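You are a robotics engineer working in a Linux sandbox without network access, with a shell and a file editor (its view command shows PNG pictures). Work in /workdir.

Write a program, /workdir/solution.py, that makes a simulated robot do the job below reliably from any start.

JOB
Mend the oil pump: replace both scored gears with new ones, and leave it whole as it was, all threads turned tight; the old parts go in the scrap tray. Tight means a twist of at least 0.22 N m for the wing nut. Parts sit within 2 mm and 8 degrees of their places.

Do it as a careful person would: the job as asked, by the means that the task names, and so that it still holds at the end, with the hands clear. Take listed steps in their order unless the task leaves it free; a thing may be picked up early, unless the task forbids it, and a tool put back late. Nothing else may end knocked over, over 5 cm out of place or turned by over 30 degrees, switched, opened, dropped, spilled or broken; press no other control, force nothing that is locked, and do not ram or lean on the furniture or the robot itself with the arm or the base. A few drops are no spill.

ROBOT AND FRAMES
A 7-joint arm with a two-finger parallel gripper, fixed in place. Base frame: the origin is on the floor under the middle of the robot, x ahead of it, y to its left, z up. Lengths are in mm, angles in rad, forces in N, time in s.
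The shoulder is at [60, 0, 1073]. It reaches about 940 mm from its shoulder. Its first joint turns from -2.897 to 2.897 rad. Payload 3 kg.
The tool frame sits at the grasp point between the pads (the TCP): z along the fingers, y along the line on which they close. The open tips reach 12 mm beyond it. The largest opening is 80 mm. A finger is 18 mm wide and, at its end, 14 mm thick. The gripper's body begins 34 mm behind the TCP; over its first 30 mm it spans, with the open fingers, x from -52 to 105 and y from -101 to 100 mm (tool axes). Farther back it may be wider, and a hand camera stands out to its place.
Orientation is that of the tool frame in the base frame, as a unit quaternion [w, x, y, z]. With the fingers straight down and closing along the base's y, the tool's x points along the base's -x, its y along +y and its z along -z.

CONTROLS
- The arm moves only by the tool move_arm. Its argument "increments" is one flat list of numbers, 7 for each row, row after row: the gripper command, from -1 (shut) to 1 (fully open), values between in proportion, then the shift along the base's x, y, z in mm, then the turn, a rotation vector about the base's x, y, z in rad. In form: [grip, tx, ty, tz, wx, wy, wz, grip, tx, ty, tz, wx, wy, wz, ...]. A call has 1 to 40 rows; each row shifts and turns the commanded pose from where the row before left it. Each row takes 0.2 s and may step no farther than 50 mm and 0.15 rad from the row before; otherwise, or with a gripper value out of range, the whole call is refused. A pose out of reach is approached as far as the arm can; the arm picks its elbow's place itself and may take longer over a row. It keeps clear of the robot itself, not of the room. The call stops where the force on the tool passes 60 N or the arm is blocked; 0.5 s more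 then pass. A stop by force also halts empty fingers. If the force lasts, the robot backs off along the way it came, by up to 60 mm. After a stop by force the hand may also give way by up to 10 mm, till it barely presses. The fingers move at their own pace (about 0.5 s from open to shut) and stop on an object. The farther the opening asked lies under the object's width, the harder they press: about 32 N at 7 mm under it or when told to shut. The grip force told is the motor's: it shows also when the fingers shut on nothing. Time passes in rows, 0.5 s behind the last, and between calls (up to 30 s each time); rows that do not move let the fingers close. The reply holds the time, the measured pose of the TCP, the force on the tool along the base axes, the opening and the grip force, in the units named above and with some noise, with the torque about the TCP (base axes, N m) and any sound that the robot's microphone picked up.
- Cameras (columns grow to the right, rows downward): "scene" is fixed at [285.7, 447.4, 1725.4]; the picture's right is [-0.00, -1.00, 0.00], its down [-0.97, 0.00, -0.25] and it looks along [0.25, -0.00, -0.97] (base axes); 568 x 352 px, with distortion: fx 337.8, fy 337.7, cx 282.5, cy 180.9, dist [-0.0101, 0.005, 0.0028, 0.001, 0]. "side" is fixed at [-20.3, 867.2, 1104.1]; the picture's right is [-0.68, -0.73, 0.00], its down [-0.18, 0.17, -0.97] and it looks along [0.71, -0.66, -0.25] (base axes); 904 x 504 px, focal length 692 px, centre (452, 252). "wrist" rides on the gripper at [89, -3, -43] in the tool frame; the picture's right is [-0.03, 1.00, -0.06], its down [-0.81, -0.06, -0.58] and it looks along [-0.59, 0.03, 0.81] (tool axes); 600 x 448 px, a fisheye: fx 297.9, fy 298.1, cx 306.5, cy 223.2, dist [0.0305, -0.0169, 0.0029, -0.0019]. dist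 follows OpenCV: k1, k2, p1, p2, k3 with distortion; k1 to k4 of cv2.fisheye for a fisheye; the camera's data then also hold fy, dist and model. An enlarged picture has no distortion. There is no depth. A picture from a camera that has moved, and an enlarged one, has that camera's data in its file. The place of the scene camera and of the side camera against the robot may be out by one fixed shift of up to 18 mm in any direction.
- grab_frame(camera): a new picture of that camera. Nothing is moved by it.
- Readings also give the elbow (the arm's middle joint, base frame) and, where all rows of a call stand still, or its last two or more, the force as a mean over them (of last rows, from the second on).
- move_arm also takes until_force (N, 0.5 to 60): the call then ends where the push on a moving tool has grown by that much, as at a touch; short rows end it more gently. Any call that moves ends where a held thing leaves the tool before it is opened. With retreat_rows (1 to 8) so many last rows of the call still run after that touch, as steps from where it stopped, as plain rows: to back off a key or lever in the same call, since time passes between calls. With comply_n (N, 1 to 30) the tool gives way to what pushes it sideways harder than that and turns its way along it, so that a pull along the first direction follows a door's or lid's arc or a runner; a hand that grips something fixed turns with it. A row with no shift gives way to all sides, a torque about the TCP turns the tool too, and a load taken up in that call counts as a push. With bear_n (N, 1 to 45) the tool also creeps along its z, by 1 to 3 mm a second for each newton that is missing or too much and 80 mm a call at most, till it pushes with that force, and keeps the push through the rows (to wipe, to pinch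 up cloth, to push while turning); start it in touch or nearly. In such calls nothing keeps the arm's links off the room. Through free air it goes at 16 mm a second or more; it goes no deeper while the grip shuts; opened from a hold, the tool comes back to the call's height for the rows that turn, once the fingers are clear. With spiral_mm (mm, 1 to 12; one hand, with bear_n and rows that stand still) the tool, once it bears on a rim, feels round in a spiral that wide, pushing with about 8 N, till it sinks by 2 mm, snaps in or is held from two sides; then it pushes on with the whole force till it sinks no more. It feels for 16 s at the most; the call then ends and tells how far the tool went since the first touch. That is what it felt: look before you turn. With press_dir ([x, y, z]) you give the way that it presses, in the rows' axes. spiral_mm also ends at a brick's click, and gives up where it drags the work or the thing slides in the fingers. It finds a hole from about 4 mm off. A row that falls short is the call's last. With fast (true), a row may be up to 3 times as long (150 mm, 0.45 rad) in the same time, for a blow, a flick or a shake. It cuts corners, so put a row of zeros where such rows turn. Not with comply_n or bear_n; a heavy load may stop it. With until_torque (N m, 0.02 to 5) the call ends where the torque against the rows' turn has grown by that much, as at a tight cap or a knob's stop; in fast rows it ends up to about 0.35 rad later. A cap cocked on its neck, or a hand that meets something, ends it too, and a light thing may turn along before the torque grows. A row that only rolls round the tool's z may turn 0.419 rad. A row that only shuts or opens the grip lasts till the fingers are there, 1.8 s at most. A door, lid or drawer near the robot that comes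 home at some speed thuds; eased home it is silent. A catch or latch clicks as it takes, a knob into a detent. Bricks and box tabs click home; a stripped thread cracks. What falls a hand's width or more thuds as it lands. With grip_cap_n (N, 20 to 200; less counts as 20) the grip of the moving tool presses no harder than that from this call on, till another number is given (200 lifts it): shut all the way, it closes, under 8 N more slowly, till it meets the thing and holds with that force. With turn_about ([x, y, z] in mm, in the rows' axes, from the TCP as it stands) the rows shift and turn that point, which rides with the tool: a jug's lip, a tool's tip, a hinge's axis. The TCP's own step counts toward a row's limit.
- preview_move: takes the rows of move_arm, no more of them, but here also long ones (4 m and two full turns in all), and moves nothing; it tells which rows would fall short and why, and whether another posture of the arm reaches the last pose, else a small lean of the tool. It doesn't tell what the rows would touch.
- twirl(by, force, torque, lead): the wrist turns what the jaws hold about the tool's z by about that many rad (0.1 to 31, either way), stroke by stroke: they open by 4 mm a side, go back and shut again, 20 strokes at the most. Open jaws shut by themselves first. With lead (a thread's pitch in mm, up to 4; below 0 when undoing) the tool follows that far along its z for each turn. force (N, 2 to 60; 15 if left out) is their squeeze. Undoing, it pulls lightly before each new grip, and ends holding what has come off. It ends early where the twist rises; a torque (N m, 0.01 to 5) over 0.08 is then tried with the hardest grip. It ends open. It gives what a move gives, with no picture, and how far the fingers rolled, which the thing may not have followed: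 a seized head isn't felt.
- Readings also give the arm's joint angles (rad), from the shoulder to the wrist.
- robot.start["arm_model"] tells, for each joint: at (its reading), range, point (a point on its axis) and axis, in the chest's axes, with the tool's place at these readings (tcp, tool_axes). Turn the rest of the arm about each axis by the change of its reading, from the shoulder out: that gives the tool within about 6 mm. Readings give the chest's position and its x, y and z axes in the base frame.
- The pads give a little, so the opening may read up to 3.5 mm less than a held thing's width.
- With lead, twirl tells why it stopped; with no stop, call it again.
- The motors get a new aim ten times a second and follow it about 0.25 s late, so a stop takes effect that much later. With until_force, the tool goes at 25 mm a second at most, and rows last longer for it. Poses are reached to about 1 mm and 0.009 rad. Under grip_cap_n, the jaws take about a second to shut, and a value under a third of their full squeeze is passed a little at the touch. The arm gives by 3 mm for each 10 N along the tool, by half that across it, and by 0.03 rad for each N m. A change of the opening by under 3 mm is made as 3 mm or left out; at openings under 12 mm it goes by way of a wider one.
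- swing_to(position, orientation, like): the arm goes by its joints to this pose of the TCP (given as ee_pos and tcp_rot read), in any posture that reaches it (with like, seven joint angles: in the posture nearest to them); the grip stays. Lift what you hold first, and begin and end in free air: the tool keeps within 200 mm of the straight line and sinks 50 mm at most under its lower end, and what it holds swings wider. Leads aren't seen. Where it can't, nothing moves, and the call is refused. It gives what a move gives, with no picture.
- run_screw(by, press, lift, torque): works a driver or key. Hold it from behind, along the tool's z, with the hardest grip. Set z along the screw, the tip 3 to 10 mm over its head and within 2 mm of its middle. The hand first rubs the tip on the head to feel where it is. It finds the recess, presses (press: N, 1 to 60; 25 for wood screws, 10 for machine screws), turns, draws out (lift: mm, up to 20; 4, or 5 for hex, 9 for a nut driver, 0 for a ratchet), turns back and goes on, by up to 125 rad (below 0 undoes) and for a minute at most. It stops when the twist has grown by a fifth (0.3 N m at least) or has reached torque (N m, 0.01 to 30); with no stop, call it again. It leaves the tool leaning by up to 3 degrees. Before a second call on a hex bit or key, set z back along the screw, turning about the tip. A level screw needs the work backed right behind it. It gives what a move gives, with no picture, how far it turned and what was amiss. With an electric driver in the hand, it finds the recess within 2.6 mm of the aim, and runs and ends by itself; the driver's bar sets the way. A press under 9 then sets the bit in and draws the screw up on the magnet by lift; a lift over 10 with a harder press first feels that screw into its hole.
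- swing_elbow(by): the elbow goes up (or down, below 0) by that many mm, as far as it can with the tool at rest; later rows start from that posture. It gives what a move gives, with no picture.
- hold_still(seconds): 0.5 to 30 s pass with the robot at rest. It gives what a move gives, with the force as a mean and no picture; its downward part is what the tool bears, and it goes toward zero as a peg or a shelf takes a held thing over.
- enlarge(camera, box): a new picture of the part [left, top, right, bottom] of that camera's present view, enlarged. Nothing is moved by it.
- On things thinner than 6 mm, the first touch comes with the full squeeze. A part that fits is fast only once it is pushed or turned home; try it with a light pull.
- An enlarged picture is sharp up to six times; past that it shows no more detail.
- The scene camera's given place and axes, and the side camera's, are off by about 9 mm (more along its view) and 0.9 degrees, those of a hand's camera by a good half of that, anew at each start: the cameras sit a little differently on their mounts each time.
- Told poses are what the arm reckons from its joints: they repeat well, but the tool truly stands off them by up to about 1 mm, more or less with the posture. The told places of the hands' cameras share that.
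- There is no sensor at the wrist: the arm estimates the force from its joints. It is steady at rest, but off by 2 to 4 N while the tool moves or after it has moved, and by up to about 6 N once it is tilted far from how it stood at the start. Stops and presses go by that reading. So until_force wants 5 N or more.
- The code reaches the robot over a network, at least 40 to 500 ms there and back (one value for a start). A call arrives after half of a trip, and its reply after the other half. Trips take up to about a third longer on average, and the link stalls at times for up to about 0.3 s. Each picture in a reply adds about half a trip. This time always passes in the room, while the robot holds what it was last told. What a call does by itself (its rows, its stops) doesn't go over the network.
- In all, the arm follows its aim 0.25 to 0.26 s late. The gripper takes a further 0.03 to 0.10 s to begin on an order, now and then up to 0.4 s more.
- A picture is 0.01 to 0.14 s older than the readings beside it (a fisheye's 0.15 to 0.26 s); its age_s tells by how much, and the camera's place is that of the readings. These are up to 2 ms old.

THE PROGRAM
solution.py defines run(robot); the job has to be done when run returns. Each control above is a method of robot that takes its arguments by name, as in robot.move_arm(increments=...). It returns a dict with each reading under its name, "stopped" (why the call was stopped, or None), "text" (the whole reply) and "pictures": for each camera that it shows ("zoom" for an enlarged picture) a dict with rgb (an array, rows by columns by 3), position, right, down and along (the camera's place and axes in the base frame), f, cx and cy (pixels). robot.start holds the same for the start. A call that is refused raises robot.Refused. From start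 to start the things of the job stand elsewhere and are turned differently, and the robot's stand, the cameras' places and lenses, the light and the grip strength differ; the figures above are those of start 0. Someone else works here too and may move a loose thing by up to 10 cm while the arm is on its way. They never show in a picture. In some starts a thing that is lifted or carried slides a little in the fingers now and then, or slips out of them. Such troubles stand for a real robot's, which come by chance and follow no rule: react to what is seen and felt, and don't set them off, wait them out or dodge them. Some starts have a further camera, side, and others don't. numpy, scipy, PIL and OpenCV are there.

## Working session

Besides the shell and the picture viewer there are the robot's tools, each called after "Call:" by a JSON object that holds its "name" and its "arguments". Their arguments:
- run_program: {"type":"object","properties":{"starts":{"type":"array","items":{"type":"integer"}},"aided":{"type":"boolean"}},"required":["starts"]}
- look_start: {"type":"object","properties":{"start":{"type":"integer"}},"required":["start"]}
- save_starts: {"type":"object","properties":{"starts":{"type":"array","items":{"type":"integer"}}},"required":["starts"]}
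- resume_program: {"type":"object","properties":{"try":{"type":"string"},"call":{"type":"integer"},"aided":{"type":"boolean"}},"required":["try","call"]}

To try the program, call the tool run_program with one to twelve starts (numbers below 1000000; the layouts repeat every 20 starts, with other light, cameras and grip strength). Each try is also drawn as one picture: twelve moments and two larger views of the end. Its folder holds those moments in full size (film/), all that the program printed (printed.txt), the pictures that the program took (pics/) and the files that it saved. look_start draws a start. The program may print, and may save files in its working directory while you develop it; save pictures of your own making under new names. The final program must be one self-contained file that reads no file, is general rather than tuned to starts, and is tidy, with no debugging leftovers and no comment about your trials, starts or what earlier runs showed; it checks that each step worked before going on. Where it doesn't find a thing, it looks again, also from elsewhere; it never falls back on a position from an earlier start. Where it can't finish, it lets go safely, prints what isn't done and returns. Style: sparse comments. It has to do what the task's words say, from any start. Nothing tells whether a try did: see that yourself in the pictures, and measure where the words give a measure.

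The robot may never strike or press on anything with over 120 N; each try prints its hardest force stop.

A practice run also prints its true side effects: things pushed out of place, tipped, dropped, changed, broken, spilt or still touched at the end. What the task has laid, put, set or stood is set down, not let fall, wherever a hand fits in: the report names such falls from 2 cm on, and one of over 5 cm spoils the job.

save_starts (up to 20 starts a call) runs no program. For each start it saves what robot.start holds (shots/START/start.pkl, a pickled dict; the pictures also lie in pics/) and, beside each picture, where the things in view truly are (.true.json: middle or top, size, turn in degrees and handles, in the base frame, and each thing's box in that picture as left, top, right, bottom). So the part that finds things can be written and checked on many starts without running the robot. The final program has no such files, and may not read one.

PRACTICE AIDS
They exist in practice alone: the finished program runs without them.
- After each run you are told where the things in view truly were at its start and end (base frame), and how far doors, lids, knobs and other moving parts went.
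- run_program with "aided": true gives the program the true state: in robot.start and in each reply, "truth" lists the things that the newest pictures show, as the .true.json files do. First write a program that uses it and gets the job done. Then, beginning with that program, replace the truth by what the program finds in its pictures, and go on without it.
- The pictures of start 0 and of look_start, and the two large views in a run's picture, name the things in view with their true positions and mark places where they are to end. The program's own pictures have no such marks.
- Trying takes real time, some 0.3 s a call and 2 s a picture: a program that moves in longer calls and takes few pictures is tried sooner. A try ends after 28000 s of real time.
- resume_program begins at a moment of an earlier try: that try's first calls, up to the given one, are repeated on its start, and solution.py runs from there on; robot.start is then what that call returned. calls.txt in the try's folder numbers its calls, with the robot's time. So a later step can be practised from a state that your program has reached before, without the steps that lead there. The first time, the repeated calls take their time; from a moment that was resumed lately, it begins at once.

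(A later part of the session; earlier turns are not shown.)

```bash
cd /workdir && ls && wc -l src/*.py && cat dev/build.sh
```

```text
__pycache__
bak
dev
pics
runs
shots
solution.py
src
start0
v
  229 src/p1_geometry.py
  150 src/p2_parts.py
  179 src/p3_vision.py
  185 src/p4_arm.py
  187 src/p5_survey.py
  173 src/p6_bench.py
  369 src/p7_handling.py
  252 src/p8_job.py
 1724 total
#!/bin/bash
# build.sh [extra files...]  : dev build with recorder ; build.sh final : clean build
cd /workdir
if [ "$1" = final ]; then cat src/p*.py | grep -v '^ *dbg(' > solution.py; else cat src/p*.py "$@" dev/rec.py > solution.py; fi
python3 -m py_compile solution.py
```

```bash
cd /workdir && cat src/p1_geometry.py src/p2_parts.py
```

```text
"""Mend the oil pump: swap both scored gears for the new ones and close it again."""
import copy
import itertools
from collections import namedtuple

import cv2
import numpy as np
from scipy.optimize import least_squares
from scipy.spatial.transform import Rotation

PI = np.pi
UP = np.array([0.0, 0.0, 1.0])
FINGERS_DOWN = np.diag([-1.0, 1.0, -1.0])


class Trouble(Exception):
    """A step that cannot be done."""


class Mishap(Trouble):
    """Something went otherwise than planned; the step can be tried again."""


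# ---------------------------------------------------------------- frames

def turn(vector):
    return cv2.Rodrigues(np.array(vector, float))[0]


def rotvec(matrix):
    return Rotation.from_matrix(matrix).as_rotvec()


def pose(position=(0, 0, 0), rotation=None):
    out = np.eye(4)
    out[:3, 3] = position
    if rotation is not None:
        out[:3, :3] = turn(rotation) if np.ndim(rotation) == 1 else rotation
    return out


def spin(angle):
    return pose(rotation=angle * UP)


def tipped(angle):
    return pose(rotation=(0, angle, 0))


def scaled(factor):
    return np.diag([factor, factor, factor, 1.0])


def raised(frame, height):
    return pose(height * UP) @ frame


def backed(tool, distance):
    return tool @ pose((0, 0, -distance))


def apply(frame, points):
    return np.asarray(points) @ frame[:3, :3].T + frame[:3, 3]


def unit(vectors):
    return vectors / (np.linalg.norm(vectors, axis=-1, keepdims=True) + 1e-12)


def wrap(angle, period=2 * PI):
    return (angle + period / 2) % period - period / 2


def heading(vector):
    return np.arctan2(vector[1], vector[0])


def level(angle):
    return np.array([np.cos(angle), np.sin(angle), 0.0])


def tilt_of(frame):
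    return np.arccos(np.clip(frame[2, 2], -1, 1))


def swing(source, target):
    """The shortest turn from one direction to another, as a rotation vector."""
    axis = np.cross(source, target)
    return unit(axis) * np.arctan2(np.linalg.norm(axis), np.dot(source, target))


def apart(first, second):
    return np.hypot(first[0] - second[0], first[1] - second[1])


inv = np.linalg.inv


# ---------------------------------------------------------------- shapes

class Loft:
    """An outline swept along z; levels are (z, inset) pairs. A hole is cut out of the others."""

    def __init__(self, outline, levels, frame=None, hole=False):
        self.outline = np.array(outline, float)
        self.levels = np.array(levels, float)
        self.frame = np.eye(4) if frame is None else frame
        self.hole = hole
        along = unit(np.roll(self.outline, -1, 0) - self.outline)
        out = np.c_[along[:, 1], -along[:, 0]]
        before = np.roll(out, 1, 0)
        self.bend = np.sum(out * before, 1)
        mitre = (out + before) / (1 + self.bend)[:, None]
        self.rings = [apply(self.frame, np.c_[self.outline - inset * mitre, np.full(len(out), z)])
                      for z, inset in self.levels]

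    def edges(self, step):
        """Rows of point, tangent, both face normals, and whether the edge is a crease."""
        axis = np.tile(self.frame[:3, 2], (len(self.outline), 1))
        walls = [unit(np.cross(np.roll(low, -1, 0) - low, high - low)) * (-1 if self.hole else 1)
                 for low, high in zip(self.rings, self.rings[1:])]
        faces = [-axis] + walls + [axis]
        rows = []
        for ring, below, above in zip(self.rings, faces, faces[1:]):
            side = np.roll(ring, -1, 0) - ring
            ends = np.r_[0, np.cumsum(np.linalg.norm(side, axis=1))]
            count = round(ends[-1] / step)
            at = (np.arange(count) + 0.41) * ends[-1] / count
            i = np.searchsorted(ends, at) - 1
            tangent = unit(side)[i]
            rows.append(np.c_[ring[i] + tangent * (at - ends[i])[:, None], tangent,
                              below[i], above[i], np.ones(count)])
        for low, high, wall in zip(self.rings, self.rings[1:], walls):
            count = 0 if self.hole else int(np.linalg.norm(high[0] - low[0]) / step + 0.3)
            for share in (np.arange(count) + 0.5) / max(count, 1):
                rows.append(np.c_[low + share * (high - low), unit(high - low), wall,
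                                  np.roll(wall, 1, 0), self.bend < 0.77])
        return np.vstack(rows)

    def depth(self, points):
        """How far inside the loft the points lie."""
        local = apply(inv(self.frame), points)
        corner = self.outline.min(0) - 3
        size = np.ceil((self.outline.max(0) + 3 - corner) * 5).astype(int)
        mask = np.zeros(size[::-1], np.uint8)
        cv2.fillPoly(mask, [np.round((self.outline - corner) * 5).astype(np.int32)], 1)
        field = (distance_inside(mask) - distance_inside(1 - mask) - 1) / 5
        cell = np.clip(np.round((local[:, :2] - corner) * 5).astype(int), 0, size - 1)
        z, inset = self.levels.T
        return np.minimum(field[cell[:, 1], cell[:, 0]] - np.interp(local[:, 2], z, inset),
                          np.minimum(local[:, 2] - z[0], z[-1] - local[:, 2]))


class Shape:
    """Edge samples of a part, with a voxel body that tells which of them are hidden."""

    def __init__(self, lofts, step, voxel):
        self.voxel = voxel
        self.corners = np.vstack([ring for loft in lofts if not loft.hole for ring in loft.rings])
        self.low, self.high = self.corners.min(0) - voxel, self.corners.max(0) + voxel
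        self.middle = (self.low + self.high) / 2
        self.radius = np.linalg.norm(self.corners - self.middle, axis=1).max()
        self.body = np.zeros(((self.high - self.low) / voxel).astype(int) + 2, bool)
        for loft in lofts:
            span = (np.vstack(loft.rings) - self.low) / voxel
            box = tuple(slice(max(int(a) - 1, 0), min(int(b) + 2, n))
                        for a, b, n in zip(span.min(0), span.max(0), self.body.shape))
            cells = np.mgrid[box]
            depth = loft.depth(cells.reshape(3, -1).T * voxel + self.low).reshape(cells.shape[1:])
            if loft.hole:
                self.body[box] &= depth < -0.8 * voxel
            else:
                self.body[box] |= depth > 0.7 * voxel
        rows = np.vstack([loft.edges(step) for loft in lofts])
        self.points, self.tangents, self.first, self.second = np.split(rows[:, :12], 4, axis=1)
        self.crease = rows[:, 12] > 0
        every = round(1.6 / voxel)
        inner = np.argwhere(self.body[::every, ::every, ::every]) * every * voxel + self.low
        self.bulk = np.vstack([self.points, inner])

    def resized(self, factor):
        other = copy.copy(self)
        for name in ("voxel", "corners", "low", "high", "middle", "radius", "points", "bulk"):
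            setattr(other, name, getattr(self, name) * factor)
        return other

    def hides(self, points, eye):
        ray = eye - points
        length = np.linalg.norm(ray, axis=1)
        ray = ray / length[:, None] + 1e-9
        a, b = (self.low - points) / ray, (self.high - points) / ray
        enter = np.maximum(np.minimum(a, b).max(1), 0)
        leave = np.minimum(np.maximum(a, b).min(1), length)
        hidden = leave > enter
        if hidden.any():
            enter, leave = enter[hidden], leave[hidden]
            share = np.linspace(0, 1, int((leave - enter).max() / self.voxel / 2) + 2, dtype=np.float32)
            start = (points[hidden] + ray[hidden] * enter[:, None] - self.low) / self.voxel + 0.5
            run = ray[hidden] * (leave - enter)[:, None] / self.voxel
            cells = start.T.astype(np.float32)[..., None] + run.T.astype(np.float32)[..., None] * share
            hidden[hidden] = self.body[tuple(cells.astype(np.int32))].any(1)
        return hidden

    def visible(self, eye):
        ray = eye - self.points
        a, b = np.sum(ray * self.first, 1) > 0, np.sum(ray * self.second, 1) > 0
        index = np.flatnonzero(np.where(self.crease, a | b, a != b))
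        return index[~self.hides(self.points[index], eye)]


def distance_inside(mask):
    return cv2.distanceTransform(mask.astype(np.uint8), cv2.DIST_L2, cv2.DIST_MASK_PRECISE)


def arc(radius, centre=(0, 0), start=0, end=360, count=36):
    angles = np.radians(np.linspace(start, end, count, endpoint=end - start != 360))
    return np.c_[np.cos(angles), np.sin(angles)] * radius + centre


def rounded(half_x, half_y, radius):
    signs = [(1, 1), (-1, 1), (-1, -1), (1, -1)]
    return np.vstack([arc(radius, (sx * (half_x - radius), sy * (half_y - radius)), 90 * i, 90 * i + 90, 7)
                      for i, (sx, sy) in enumerate(signs)])


def mirrored(half):
    return np.vstack([half, np.array(half)[::-1] * (-1, 1)])


# The parts at their nominal size, in mm. The pump's frame stands on the bench under its middle.

PLATE_HALF, PLATE_TOP = (82.6, 68.0), 10.2
FACE, STUD_TOP = 62.6, 86.1
STUDS = [(-48.5, -32.0), (48.5, -32.0), (0.0, 45.55)]
BORES = [(-17.68, 0.0), (17.68, 0.0)]
GEAR_FOOT, STUB, GEAR_FACE, GEAR_LENGTH, SHAFT_RADIUS, TIP_RADIUS = 27.3, 12.3, 34.8, 60.5, 5.71, 20.5
TOOTH = PI / 5
LID, BOSS_TOP, BOSS_HALF = 7.1, 24.75, (30.05, 11.67)
HUB_RADIUS, HUB_TOP, WING_SPAN = 7.8, 9.8, 31.0
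PITCH = 1.25
FINGER_TIP = 12.0

FLANGE = mirrored(np.vstack([
    arc(7.9, (22.6, -38.3), 90, 56.5, 3), arc(11.6, STUDS[1], -123.5, 56.5, 15),
    arc(7.9, (54.35, -12.55), 236.5, 161, 6), arc(30.4, (18.17, 0), -15, 88, 16),
    arc(7.9, (19.5, 38.3), 258, 180, 6), arc(11.6, STUDS[2], 0, 84, 8)]))


def pump_shape():
    lofts = [Loft(rounded(*PLATE_HALF, 8.3), [(0, 0), (PLATE_TOP - 0.8, 0), (PLATE_TOP, 0.8)]),
             Loft(FLANGE, [(PLATE_TOP, 0), (FACE, 0)])]
    lofts += [Loft(arc(6.56, bolt), [(PLATE_TOP, 0), (11.9, 0)])
              for bolt in itertools.product((-69.9, 69.9), (-55.3, 55.3))]
    lofts += [Loft(arc(3.76, stud, count=24), [(FACE, 0), (STUD_TOP - 2, 0), (STUD_TOP, 1.25)]) for stud in STUDS]
    lofts.append(Loft(mirrored(arc(22.2, BORES[1], -101.25, 101.25, 10)), [(39.5, 0.6), (FACE, 0)], hole=True))
    lofts += [Loft(arc(7.1, bore), [(38.5, 1), (39.5, 0)], hole=True) for bore in BORES]
    return Shape(lofts, 2.0, 1.0)


def cover_shape():
    lofts = [Loft(FLANGE, [(0, 0), (LID - 0.35, 0), (LID, 0.35)]),
             Loft(rounded(*BOSS_HALF, 11.66), [(LID, 0), (BOSS_TOP - 1.15, 0), (BOSS_TOP, 1.15)])]
    lofts += [Loft(arc(6.29, bore), [(0, 0), (BOSS_TOP, 0)], hole=True) for bore in BORES]
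    lofts += [Loft(arc(4.28, stud), [(0, 0), (LID, 0)], hole=True) for stud in STUDS]
    return Shape(lofts, 1.5, 0.7)


def gear_shape():
    flank = np.array([(12.55, 1.9), (16, 2.45), (18.5, 1.9), (TIP_RADIUS, 0.63)])
    tooth = np.vstack([flank * (1, -1), flank[::-1]])
    teeth = np.vstack([tooth @ spin(i * TOOTH)[:2, :2].T for i in range(10)])
    return Shape([Loft(teeth, [(STUB, 0), (GEAR_FACE, 0)]),
                  Loft(arc(SHAFT_RADIUS), [(0, 1.4), (1.85, 0), (STUB, 0)]),
                  Loft(arc(SHAFT_RADIUS), [(GEAR_FACE, 0), (GEAR_LENGTH - 1.85, 0), (GEAR_LENGTH, 1.4)])], 1.0, 0.5)


def nut_shape():
    wing = [(6, 2.85), (10.43, 4.2), (15.28, 12.4), (15.5, 17.4), (13.18, 19.9), (9.15, 19.35), (5.97, 10.7)]
    lofts = [Loft(arc(HUB_RADIUS), [(0, 0.85), (0.85, 0), (HUB_TOP - 0.8, 0), (HUB_TOP, 0.8)])]
    lofts += [Loft(wing, [(-1.3, 0), (1.3, 0)], spin(side) @ pose(rotation=(PI / 2, 0, 0))) for side in (0, PI)]
    return Shape(lofts + [Loft(arc(4.5), [(0, 0), (HUB_TOP, 0)], hole=True)], 0.7, 0.4)


def finger_shape():
    """The finger on the tool's +y side, a little too large, with its pad at y = 0."""
    profile = [(-0.5, 13.5), (-0.5, -10), (7, -10), (19, -36), (40, -36), (16, -6), (16, 13.5)]
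    return Shape([Loft(profile, [(-10.5, 0), (10.5, 0)], pose(rotation=np.roll(np.eye(3), 1, 0)))], 4.0, 0.7)



def block(low, high, step):
    axes = [np.linspace(a, b, int((b - a) / step) + 2) for a, b in zip(low, high)]
    points = np.stack(np.meshgrid(*axes), -1).reshape(-1, 3)
    return points[np.any((points == low) | (points == high), axis=1)]


HAND = np.vstack([block((-23, -105, -115), (23, 105, -34), 9), block((-54, -19, -88), (-28, 19, -46), 9),
                  block((76, -22, -88), (104, 22, -50), 9), block((-60, -60, -270), (60, 60, -125), 25)])
FINGER = np.vstack([block((-9, 0, -8), (9, 14, FINGER_TIP), 4), block((-10, 12, -36), (10, 27, -18), 6)])
PAD_SPOTS = [(0, 0), (0, 4), (0, 7), (0, 9), (3, 4), (-3, 4), (5, 7), (-5, 7), (6.5, 9), (-6.5, 9)]

Grasp = namedtuple("Grasp", "frame width opening cost")
Kind = namedtuple("Kind", "shape period seat_period rests leanings grasps cell")


def grasp_family(height, spots, turns, pitches, width, cost):
    """Tool poses that bring a point of the part's axis to these spots of the pads; pitch adds to the cost."""
    return [Grasp(pose(height * UP, angle * UP) @ tipped(pitch) @ pose(rotation=FINGERS_DOWN) @ pose((-x, 0, -z)),
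                  width, width + 11, cost + 3 * abs(pitch) + 0.05 * apart((x, z), spots[0]))
            for angle in np.radians(turns) for x, z in spots
            for pitch in np.radians(sorted({sign * p for p in pitches for sign in (-1, 1)}))]


def resting(shape, frame):
    """The frame moved so that the shape's middle is over the origin and its lowest point at height 0."""
    return pose(-np.r_[apply(frame, shape.middle)[:2], apply(frame, shape.corners)[:, 2].min()]) @ frame


def rest_poses(shape, attitudes):
    return [resting(shape, tipped(tilt) @ spin(phase)) for tilt, phase in np.radians(attitudes)]


def gear_kind(size):
    shape, turns = gear_shape().resized(size), range(0, 360, 18)
    face, shaft = GEAR_FACE * size, 2 * SHAFT_RADIUS * size
    grasps = (grasp_family(face + 14.5, PAD_SPOTS[:1], turns, [0], shaft, 0)
              + grasp_family(face + 17, PAD_SPOTS[:1], turns, [25, 40, 55, 70], shaft, 0)
              + grasp_family(24 * size, PAD_SPOTS[:2], turns, [60, 75, 90, 105, 120], 2 * TIP_RADIUS * size, 0.8))
    return Kind(shape, TOOTH, TOOTH, rest_poses(shape, [(0, 0), (41, 18), (90, 18), (119, 18)]), [], grasps, 1.2)


def cover_kind(size):
    shape, boss = cover_shape().resized(size), 2 * BOSS_HALF[1] * size
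    grasps = (grasp_family(LID * size + 14.5, PAD_SPOTS[:1], [0, 180], [0], boss, 0)
              + grasp_family(LID * size + 17, PAD_SPOTS[:1], [0, 180], [25], boss, 0))
    return Kind(shape, 2 * PI, 2 * PI, rest_poses(shape, [(0, 0)]), [], grasps, 2.0)


def nut_kind(size):
    shape, hub = nut_shape().resized(size), 2 * HUB_RADIUS * size - 1
    grasps = (grasp_family(15, PAD_SPOTS[:1], [0, 180], [0], hub, 0)
              + grasp_family(15, PAD_SPOTS[:1], [-28, 28, 152, 208], [0], hub, 0.6)
              + grasp_family(14.5 * size, PAD_SPOTS, [90, 270], range(0, 140, 15), WING_SPAN * size, 1.2)
              + grasp_family(14.5 * size, PAD_SPOTS, [66, 114, 246, 294], range(45, 110, 15), WING_SPAN * size, 1.5))
    rests = rest_poses(shape, [(0, 0), (90, 90), (90, 66), (90, 114), (121, 90)])
    leanings = rest_poses(shape, list(itertools.product((15, 30), (66, 90, 114))))
    return Kind(shape, PI, PI / 6, rests, leanings, grasps, 0.8)


class Part:
    def __init__(self, name, kind, place, seat, brown=None):
        self.name, self.kind, self.shape = name, kind, kind.shape
        self.pose, self.seat, self.brown = place, seat, brown

    @property
    def middle(self):
        return apply(self.pose, self.shape.middle)

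    def twins(self, frame):
        """All the poses that look the same as this one."""
        return [frame @ spin(angle) for angle in np.arange(0, 2 * PI - 0.01, self.kind.period)]

    def rough_grasps(self):
        """Ways to just get hold of it, for places where no proper grasp fits."""
        grasps, centre = [], pose(self.middle)
        for grasp in grasp_family(0, PAD_SPOTS, range(0, 360, 15), [0, 25, 45], 0, 9):
            frame = inv(self.pose) @ centre @ grasp.frame
            across = apply(inv(frame), self.shape.corners)[:, 1]
            if np.ptp(across) < 68:
                grasps.append(Grasp(frame @ pose((0, (across.min() + across.max()) / 2, 0)), np.ptp(across),
                                    np.ptp(across) + 9, grasp.cost + 0.05 * np.ptp(across)))
        return grasps

    def over_seat(self):
        """Its height over its seat, or infinity if it is not in line with it."""
        if apart(self.pose[:3, 3], self.seat[:3, 3]) > 2.5 or tilt_of(self.pose) > 0.14:
            return np.inf
        return self.pose[2, 3] - self.seat[2, 3]
```

```bash
cd /workdir && cat src/p3_vision.py src/p4_arm.py
```

```text
# ---------------------------------------------------------------- pictures

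class View:
    """A pinhole picture. Its frame is the camera's told pose; tool is the pose of the hand."""

    def __init__(self, picture, tool=None, opening=None):
        self.rgb = np.ascontiguousarray(picture["rgb"], np.uint8)
        axes = np.array([picture["right"], picture["down"], picture["along"]], float).T
        self.frame = pose(picture["position"], rotvec(axes))
        self.f = float(picture["f"])
        self.centre = np.array([picture["cx"], picture["cy"]], float) - 0.5
        self.size = np.array(self.rgb.shape[1::-1])
        self.tool, self.opening = tool, opening
        self.slopes = {}

    def pixels(self, points):
        """Pixels of points given in the camera's frame."""
        return points[..., :2] / np.maximum(points[..., 2:], 1e-3) * self.f + self.centre

    def project(self, points):
        return self.pixels(apply(inv(self.frame), points))

    def inside(self, pixels, margin=0):
        return np.all((pixels >= margin) & (pixels <= self.size - 1 - margin), axis=-1)

    def rays(self, pixels):
        flat = (np.asarray(pixels, float) - self.centre) / self.f
        return np.concatenate([flat, np.ones_like(flat[..., :1])], -1) @ self.frame[:3, :3].T

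    def on_level(self, pixels, height):
        rays = self.rays(pixels)
        return self.frame[:3, 3] + rays * (height - self.frame[2, 3]) / rays[..., 2:]

    def slope(self, blur):
        if blur not in self.slopes:
            self.slopes[blur] = colour_slopes(self.rgb, blur)
        return self.slopes[blur]

    def profiles(self, pixels, normals, reach, blur):
        """Edge strength, in units of the picture's grain, along each normal."""
        gx, gy = self.slope(blur)
        offsets = np.arange(-reach, reach + 1)
        line = pixels[:, None] + normals[:, None] * offsets[:, None]
        aside = (normals[:, ::-1] * (-1.5 * blur, 1.5 * blur))[:, None]
        maps = [(line + side * aside).astype(np.float32) for side in (-1, 0, 1)]
        sx, sy = (sum(cv2.remap(g, m, None, cv2.INTER_CUBIC) for m in maps) / 3 for g in (gx, gy))
        nx, ny = normals.T[:, :, None, None]
        across = np.linalg.norm(sx * nx + sy * ny, axis=2)
        return across, np.linalg.norm(sy * nx - sx * ny, axis=2)

    def nearest_edges(self, pixels, normals, spread):
        """Offset along each normal to the likeliest edge, and that edge's quality from 0 to 1."""
        reach = int(2 * spread.max()) + 2
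        across, along = self.profiles(pixels, normals, reach, 1.1 if np.median(spread) < 5 else 2.0)
        left, mid, right = across[:, :-2], across[:, 1:-1], across[:, 2:]
        offsets = np.arange(1 - reach, reach) + (right - left) / np.maximum(2 * (2 * mid - left - right), 1e-6)
        clean = np.maximum(mid - 2 * along[:, 1:-1], 0) * ((mid > left) & (mid >= right))
        nearness = np.exp(-0.5 * np.minimum(np.abs(offsets) / spread[:, None], 6) ** 2)
        best = np.arange(len(mid)), np.argmax(clean / (clean + 3) * nearness, axis=1)
        quality = clean[best] ** 2 / (clean[best] ** 2 + 1)
        return np.where(quality > 0, offsets[best], 0), quality


def colour_slopes(rgb, blur):
    image = cv2.GaussianBlur(np.sqrt(rgb.astype(np.float32) + 12), (0, 0), blur)
    gx, gy = cv2.Sobel(image, -1, 1, 0, scale=1 / 8), cv2.Sobel(image, -1, 0, 1, scale=1 / 8)
    grain = np.percentile(np.sqrt((gx[::3, ::3] ** 2 + gy[::3, ::3] ** 2).sum(2)), 35)
    floor = max(2.2 * grain, 0.05 / blur)
    return gx / floor, gy / floor


class Sight:
    """The visible edges of one shape in one view, each matched to an edge of the picture."""

    def __init__(self, view, shape, to_camera, screens, spread):
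        index = shape.visible(inv(to_camera)[:3, 3])
        index = index[view.inside(view.pixels(apply(to_camera, shape.points[index])), 4)]
        for other, frame in screens:
            back = inv(frame)
            index = index[~other.hides(apply(back @ to_camera, shape.points[index]), back[:3, 3])]
        points = apply(to_camera, shape.points[index])
        run = view.pixels(points + shape.tangents[index] @ to_camera[:3, :3].T * 0.1) - view.pixels(points)
        keep = np.linalg.norm(run, axis=1) > 0.03 * view.f / points[:, 2]
        self.view, self.index, points = view, index[keep], points[keep]
        self.points = shape.points[self.index]
        self.normals = unit(run[keep, ::-1] * (-1, 1))
        self.per_mm = view.f / points[:, 2]
        self.targets = view.pixels(points)
        self.quality = np.zeros(len(points))
        if len(points):
            spread = np.clip(spread * self.per_mm, 0.8, 25)
            offsets, self.quality = view.nearest_edges(self.targets, self.normals, spread)
            self.targets = self.targets + self.normals * offsets[:, None]

    def misses(self, to_camera):
        pixels = self.view.pixels(apply(to_camera, self.points))
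        return np.sum((pixels - self.targets) * self.normals, axis=1) / self.per_mm

    def agreement(self, to_camera):
        slack = np.maximum(0.4, 1.2 / self.per_mm)
        return self.quality * np.exp(-0.5 * (self.misses(to_camera) / slack) ** 2)


def fit(pairs, frames_of, sigma, spreads, screens_of=lambda view: []):
    """Fits parameters so that the (view, shape) pairs lie on the pictures' edges.

    frames_of maps the parameters to each shape's pose in its camera; sigma is their prior
    deviation from zero. Returns the parameters and, for each pair, each edge's agreement.
    """
    sigma = np.array(sigma, float)
    x = np.zeros(len(sigma))
    for spread in spreads:
        frames = frames_of(x)
        sights = []
        for i, (view, shape) in enumerate(pairs):
            others = [(s, f) for j, ((v, s), f) in enumerate(zip(pairs, frames)) if v is view and j != i]
            sights.append(Sight(view, shape, frames[i], others + screens_of(view), spread))

        def misses(at):
            return np.concatenate([s.misses(f) for s, f in zip(sights, frames_of(at))])

        quality = np.concatenate([s.quality for s in sights])
        miss = misses(x)
        jacobian = np.array([(misses(x + step * 1e-3) - miss) / 1e-3 for step in np.diag(sigma)]).T
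        step = np.zeros(len(x))
        for width in (1.0, 0.7, 0.5):
            weight = quality / (1 + ((miss + jacobian @ step) / (width * spread)) ** 2) ** 2 / (2 * spread) ** 2
            weighted = jacobian.T * weight
            step = -np.linalg.solve(weighted @ jacobian + np.eye(len(x)), weighted @ miss + x / sigma)
        x = x + step * sigma
    return x, [s.agreement(f) for s, f in zip(sights, frames_of(x))]


def score_of(agreements):
    values = np.concatenate(agreements)
    return values.sum() / (len(values) + 10)


def search(view, shape, guesses, reach, cell, screens=()):
    """Slides each guessed pose over the picture by up to reach mm, in steps of cell mm.

    Returns (match, guess, pixel of the shape's middle) for each guess, the best first.
    """
    back = inv(view.frame)
    shrink = min(1.0, apply(back @ guesses[0], shape.middle)[2] / view.f / cell)
    size = np.maximum(np.round(view.size * shrink).astype(int), 8)
    shrink = size / view.size
    gx, gy = colour_slopes(cv2.resize(view.rgb, tuple(size.tolist()), interpolation=cv2.INTER_AREA), 0.7)
    span = int(reach / cell) + 1
    maps = []
    for angle in np.arange(12) * PI / 12:
        c, s = np.float32(np.cos(angle)), np.float32(np.sin(angle))
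        clean = np.linalg.norm(gx * c + gy * s, axis=2) - 1.5 * np.linalg.norm(gy * c - gx * s, axis=2)
        clean = np.maximum(clean, 0) ** 2
        response = cv2.GaussianBlur(clean / (clean + 2), (0, 0), 0.8)
        response -= 0.6 * cv2.GaussianBlur(response, (0, 0), 4)
        maps.append(np.pad(response, span))
    found = []
    for guess in guesses:
        to_camera = back @ guess
        index = shape.visible(inv(to_camera)[:3, 3])
        index = index[::len(index) // 260 + 1]
        for other, frame in screens:
            index = index[~other.hides(apply(inv(frame) @ to_camera, shape.points[index]), inv(frame)[:3, 3])]
        points = apply(to_camera, shape.points[index])
        pixels = view.pixels(points)
        run = view.pixels(points + shape.tangents[index] @ to_camera[:3, :3].T * 0.1) - pixels
        bins = np.round(np.arctan2(run[:, 0], -run[:, 1]) * 12 / PI).astype(int) % 12
        cells = ((pixels + 0.5) * shrink).astype(int)
        total = np.zeros((2 * span + 1, 2 * span + 1), np.float32)
        keep = view.inside(pixels)
        for b, (col, row) in zip(bins[keep].tolist(), cells[keep].tolist()):
            total += maps[b][row:row + 2 * span + 1, col:col + 2 * span + 1]
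        _, best, _, where = cv2.minMaxLoc(total)
        middle = view.pixels(apply(to_camera, shape.middle)) + (np.array(where) - span) / shrink
        found.append((best / (len(index) + 20), guess, middle))
    return sorted(found, key=lambda item: -item[0])


# ---------------------------------------------------------------- the arm

SHOULDER = np.array([60.0, 0.0, 1073.0])
EASY_ROLL = 0.6
ROLL_RANGE = (-1.85, 3.4)


def hand_pose(position, yaw, lean=(0, 0, 0)):
    """The tool's pose with the fingers down, turned by yaw and then leant by a rotation vector."""
    return pose(position, turn(lean) @ turn(yaw * UP) @ FINGERS_DOWN)


def bearing(position):
    return heading(position[:2] - SHOULDER[:2])


def yaw_and_lean(tool):
    """The inverse of hand_pose, with the yaw unwrapped to the range of the last joint."""
    lean = swing(-UP, tool[:3, 2])
    yaw = heading((turn(-lean) @ tool[:3, :3] @ FINGERS_DOWN)[:, 0])
    middle = bearing(tool[:3, 3]) + np.mean(ROLL_RANGE)
    return middle + wrap(yaw - middle), lean


def roll_of(tool):
    return yaw_and_lean(tool)[0] - bearing(tool[:3, 3])


def stretch(tool):
    """The distance from the shoulder to the wrist, as a share of the most it can be."""
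    arm = apply(inv(tool), SHOULDER) + (0, 0, 207)
    return np.hypot(np.hypot(arm[0], arm[1]) - 88, arm[2]) / 719


def between(start, end, pace):
    """Poses from start to end in steps that the arm accepts, never turning through the wrist's stop."""
    (yaw0, lean0), (yaw1, lean1) = yaw_and_lean(start), yaw_and_lean(end)
    shift = end[:3, 3] - start[:3, 3]
    angle = abs(yaw1 - yaw0) + np.linalg.norm(lean1 - lean0)
    only_roll = np.linalg.norm(shift) < 3 and np.linalg.norm(lean1 - lean0) < 1e-4
    count = int(max(np.linalg.norm(shift) / pace, angle / (0.4 if only_roll else 0.14))) + 1
    return [hand_pose(start[:3, 3] + t * shift, yaw0 + t * (yaw1 - yaw0), lean0 + t * (lean1 - lean0))
            for t in np.arange(1, count + 1) / count]


class Arm:
    def __init__(self, robot):
        self.robot = robot
        self.read(robot.start)
        self.aim = self.tool.copy()
        self.opening = self.width
        self.lens = robot.start["pictures"].get("wrist") or self.picture("wrist")
        self.mount = inv(self.tool) @ View(self.lens).frame
        self.mount_error = np.eye(4)
        self.finger = finger_shape()

    def read(self, reply):
        w, x, y, z = reply["tcp_rot"]
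        self.tool = pose(reply["ee_pos"], Rotation.from_quat([x, y, z, w]).as_matrix())
        self.width = float(reply["width"])
        self.joints = reply["joint angles"]
        self.twist = float(reply["wrist_torque"][2])

    def row(self, shift=(0, 0, 0), rotation=(0, 0, 0)):
        return [float(v) for v in (np.clip(self.opening / 40 - 1, -1, 1), *shift, *rotation)]

    def rows_between(self, start, end, pace):
        steps = [start] + between(start, end, pace)
        return [self.row(b[:3, 3] - a[:3, 3], rotvec(b[:3, :3] @ a[:3, :3].T)) for a, b in zip(steps, steps[1:])]

    def send(self, rows, **options):
        """Runs the rows and tells whether all of them were done."""
        for first in range(0, len(rows), 40):
            batch = rows[first:first + 40]
            reply = self.robot.move_arm(increments=sum(batch, []), **options)
            self.read(reply)
            if reply["stopped"] or "out of reach" in reply["text"]:
                way = unit(np.sum(batch, 0)[1:4])
                if "on the row's line" in reply["text"]:
                    self.aim = pose(way * (way @ (self.tool - self.aim)[:3, 3])) @ self.aim
                else:
                    self.aim = self.tool.copy()
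                return False
            for row in batch:
                self.aim = pose(self.aim[:3, 3] + row[1:4], turn(row[4:]) @ self.aim[:3, :3])
        return True

    def move(self, target, pace=35, rest=0, **options):
        return self.send(self.rows_between(self.aim, target, pace) + [self.row()] * rest, **options)

    def shift(self, vector, **options):
        return self.move(pose(vector) @ self.aim, **options)

    def settle(self, target, within=0.3):
        """Goes to a pose in free air and takes out what the joints' friction leaves over."""
        return self.move(target, pace=12) and self.correct(target, within)

    def correct(self, target, within):
        for _ in range(6):
            miss = target[:3, 3] - self.tool[:3, 3]
            skew = rotvec(target[:3, :3] @ self.tool[:3, :3].T)
            if np.linalg.norm(miss) > 10 or np.linalg.norm(skew) > 0.1:
                self.aim = self.tool.copy()
                return False
            if np.hypot(*miss[:2]) < within and abs(miss[2]) < 2 * within and np.linalg.norm(skew) < 0.025 * within:
                break
            if not self.send([self.row(0.65 * miss, 0.65 * skew)]):
                return False
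            self.aim = target.copy()
        return True

    def grip(self, opening):
        self.opening = opening
        self.send([self.row()] * 2)
        return self.width

    def mean_twist(self):
        readings = []
        for _ in range(5):
            self.send([self.row()])
            readings.append(self.twist)
        return np.mean(readings)

    def raise_elbow(self):
        if abs(self.joints[2]) > 0.4:
            self.read(self.robot.swing_elbow(by=300))
            self.aim = self.tool.copy()

    def reaches(self, *targets):
        rows, last = [], self.aim
        for target in targets:
            steps = between(last, target, 50)
            for step in steps[:-1][5::6] + [target]:
                rows.append(self.row(step[:3, 3] - last[:3, 3], rotvec(step[:3, :3] @ last[:3, :3].T)))
                last = step
        try:
            return "would fall short" not in self.robot.preview_move(increments=sum(rows, []))
        except self.robot.Refused:
            return False

    def picture(self, camera):
        return self.robot.grab_frame(camera=camera)["pictures"][camera]

    def camera(self, tool=None):
        return (self.tool if tool is None else tool) @ self.mount_error @ self.mount

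    def fisheye(self, points, tool=None):
        """Where the hand camera shows these points."""
        seen = apply(inv(self.camera(tool)), points)
        radius = np.hypot(seen[..., 0], seen[..., 1]) + 1e-9
        angle = np.minimum(np.arctan2(radius, seen[..., 2]), 1.4)
        bent = angle * np.polyval([*self.lens["dist"][3::-1], 1], angle ** 2)
        lens = self.lens
        return seen[..., :2] * (bent / radius)[..., None] * (lens["f"], lens["fy"]) + (lens["cx"], lens["cy"])

    def look(self, point, radius):
        """An enlarged picture of what lies within radius of the point."""
        half = self.lens["f"] * np.arctan(radius / np.linalg.norm(point - self.camera()[:3, 3]))
        view = View(enlarged(self.robot, "wrist", self.lens, self.fisheye(point), max(half, 48)),
                    self.tool, self.width)
        view.told = view.frame
        view.frame = self.tool @ self.mount_error @ inv(self.tool) @ view.told
        return view

    def fingers(self, view):
        """The fingers as screens in a view."""
        if view.tool is None:
            return []
        hand = inv(view.frame) @ view.tool
        return [(self.finger, hand @ spin(side) @ pose((0, view.opening / 2, 0))) for side in (0, PI)]

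    def viewpoint(self, point, distance, yaw, lean=(0, 0, 0), slant=0.6):
        """The tool's pose from which the point is seen at that distance, slant rad off the fingers' way."""
        tool = hand_pose((0, 0, 0), yaw, lean)
        sight = tool[:3, :3] @ (-np.sin(slant), 0, np.cos(slant))
        return pose(point - self.camera(tool)[:3, 3] - distance * sight) @ tool


def enlarged(robot, camera, picture, pixel, half):
    size = np.array(picture["rgb"].shape[1::-1])
    half = int(min(half, size.min() / 2))
    col, row = np.clip(pixel, half, size - half).astype(int).tolist()
    return robot.enlarge(camera=camera, box=[col - half, row - half, col + half, row + half])["pictures"]["zoom"]
```

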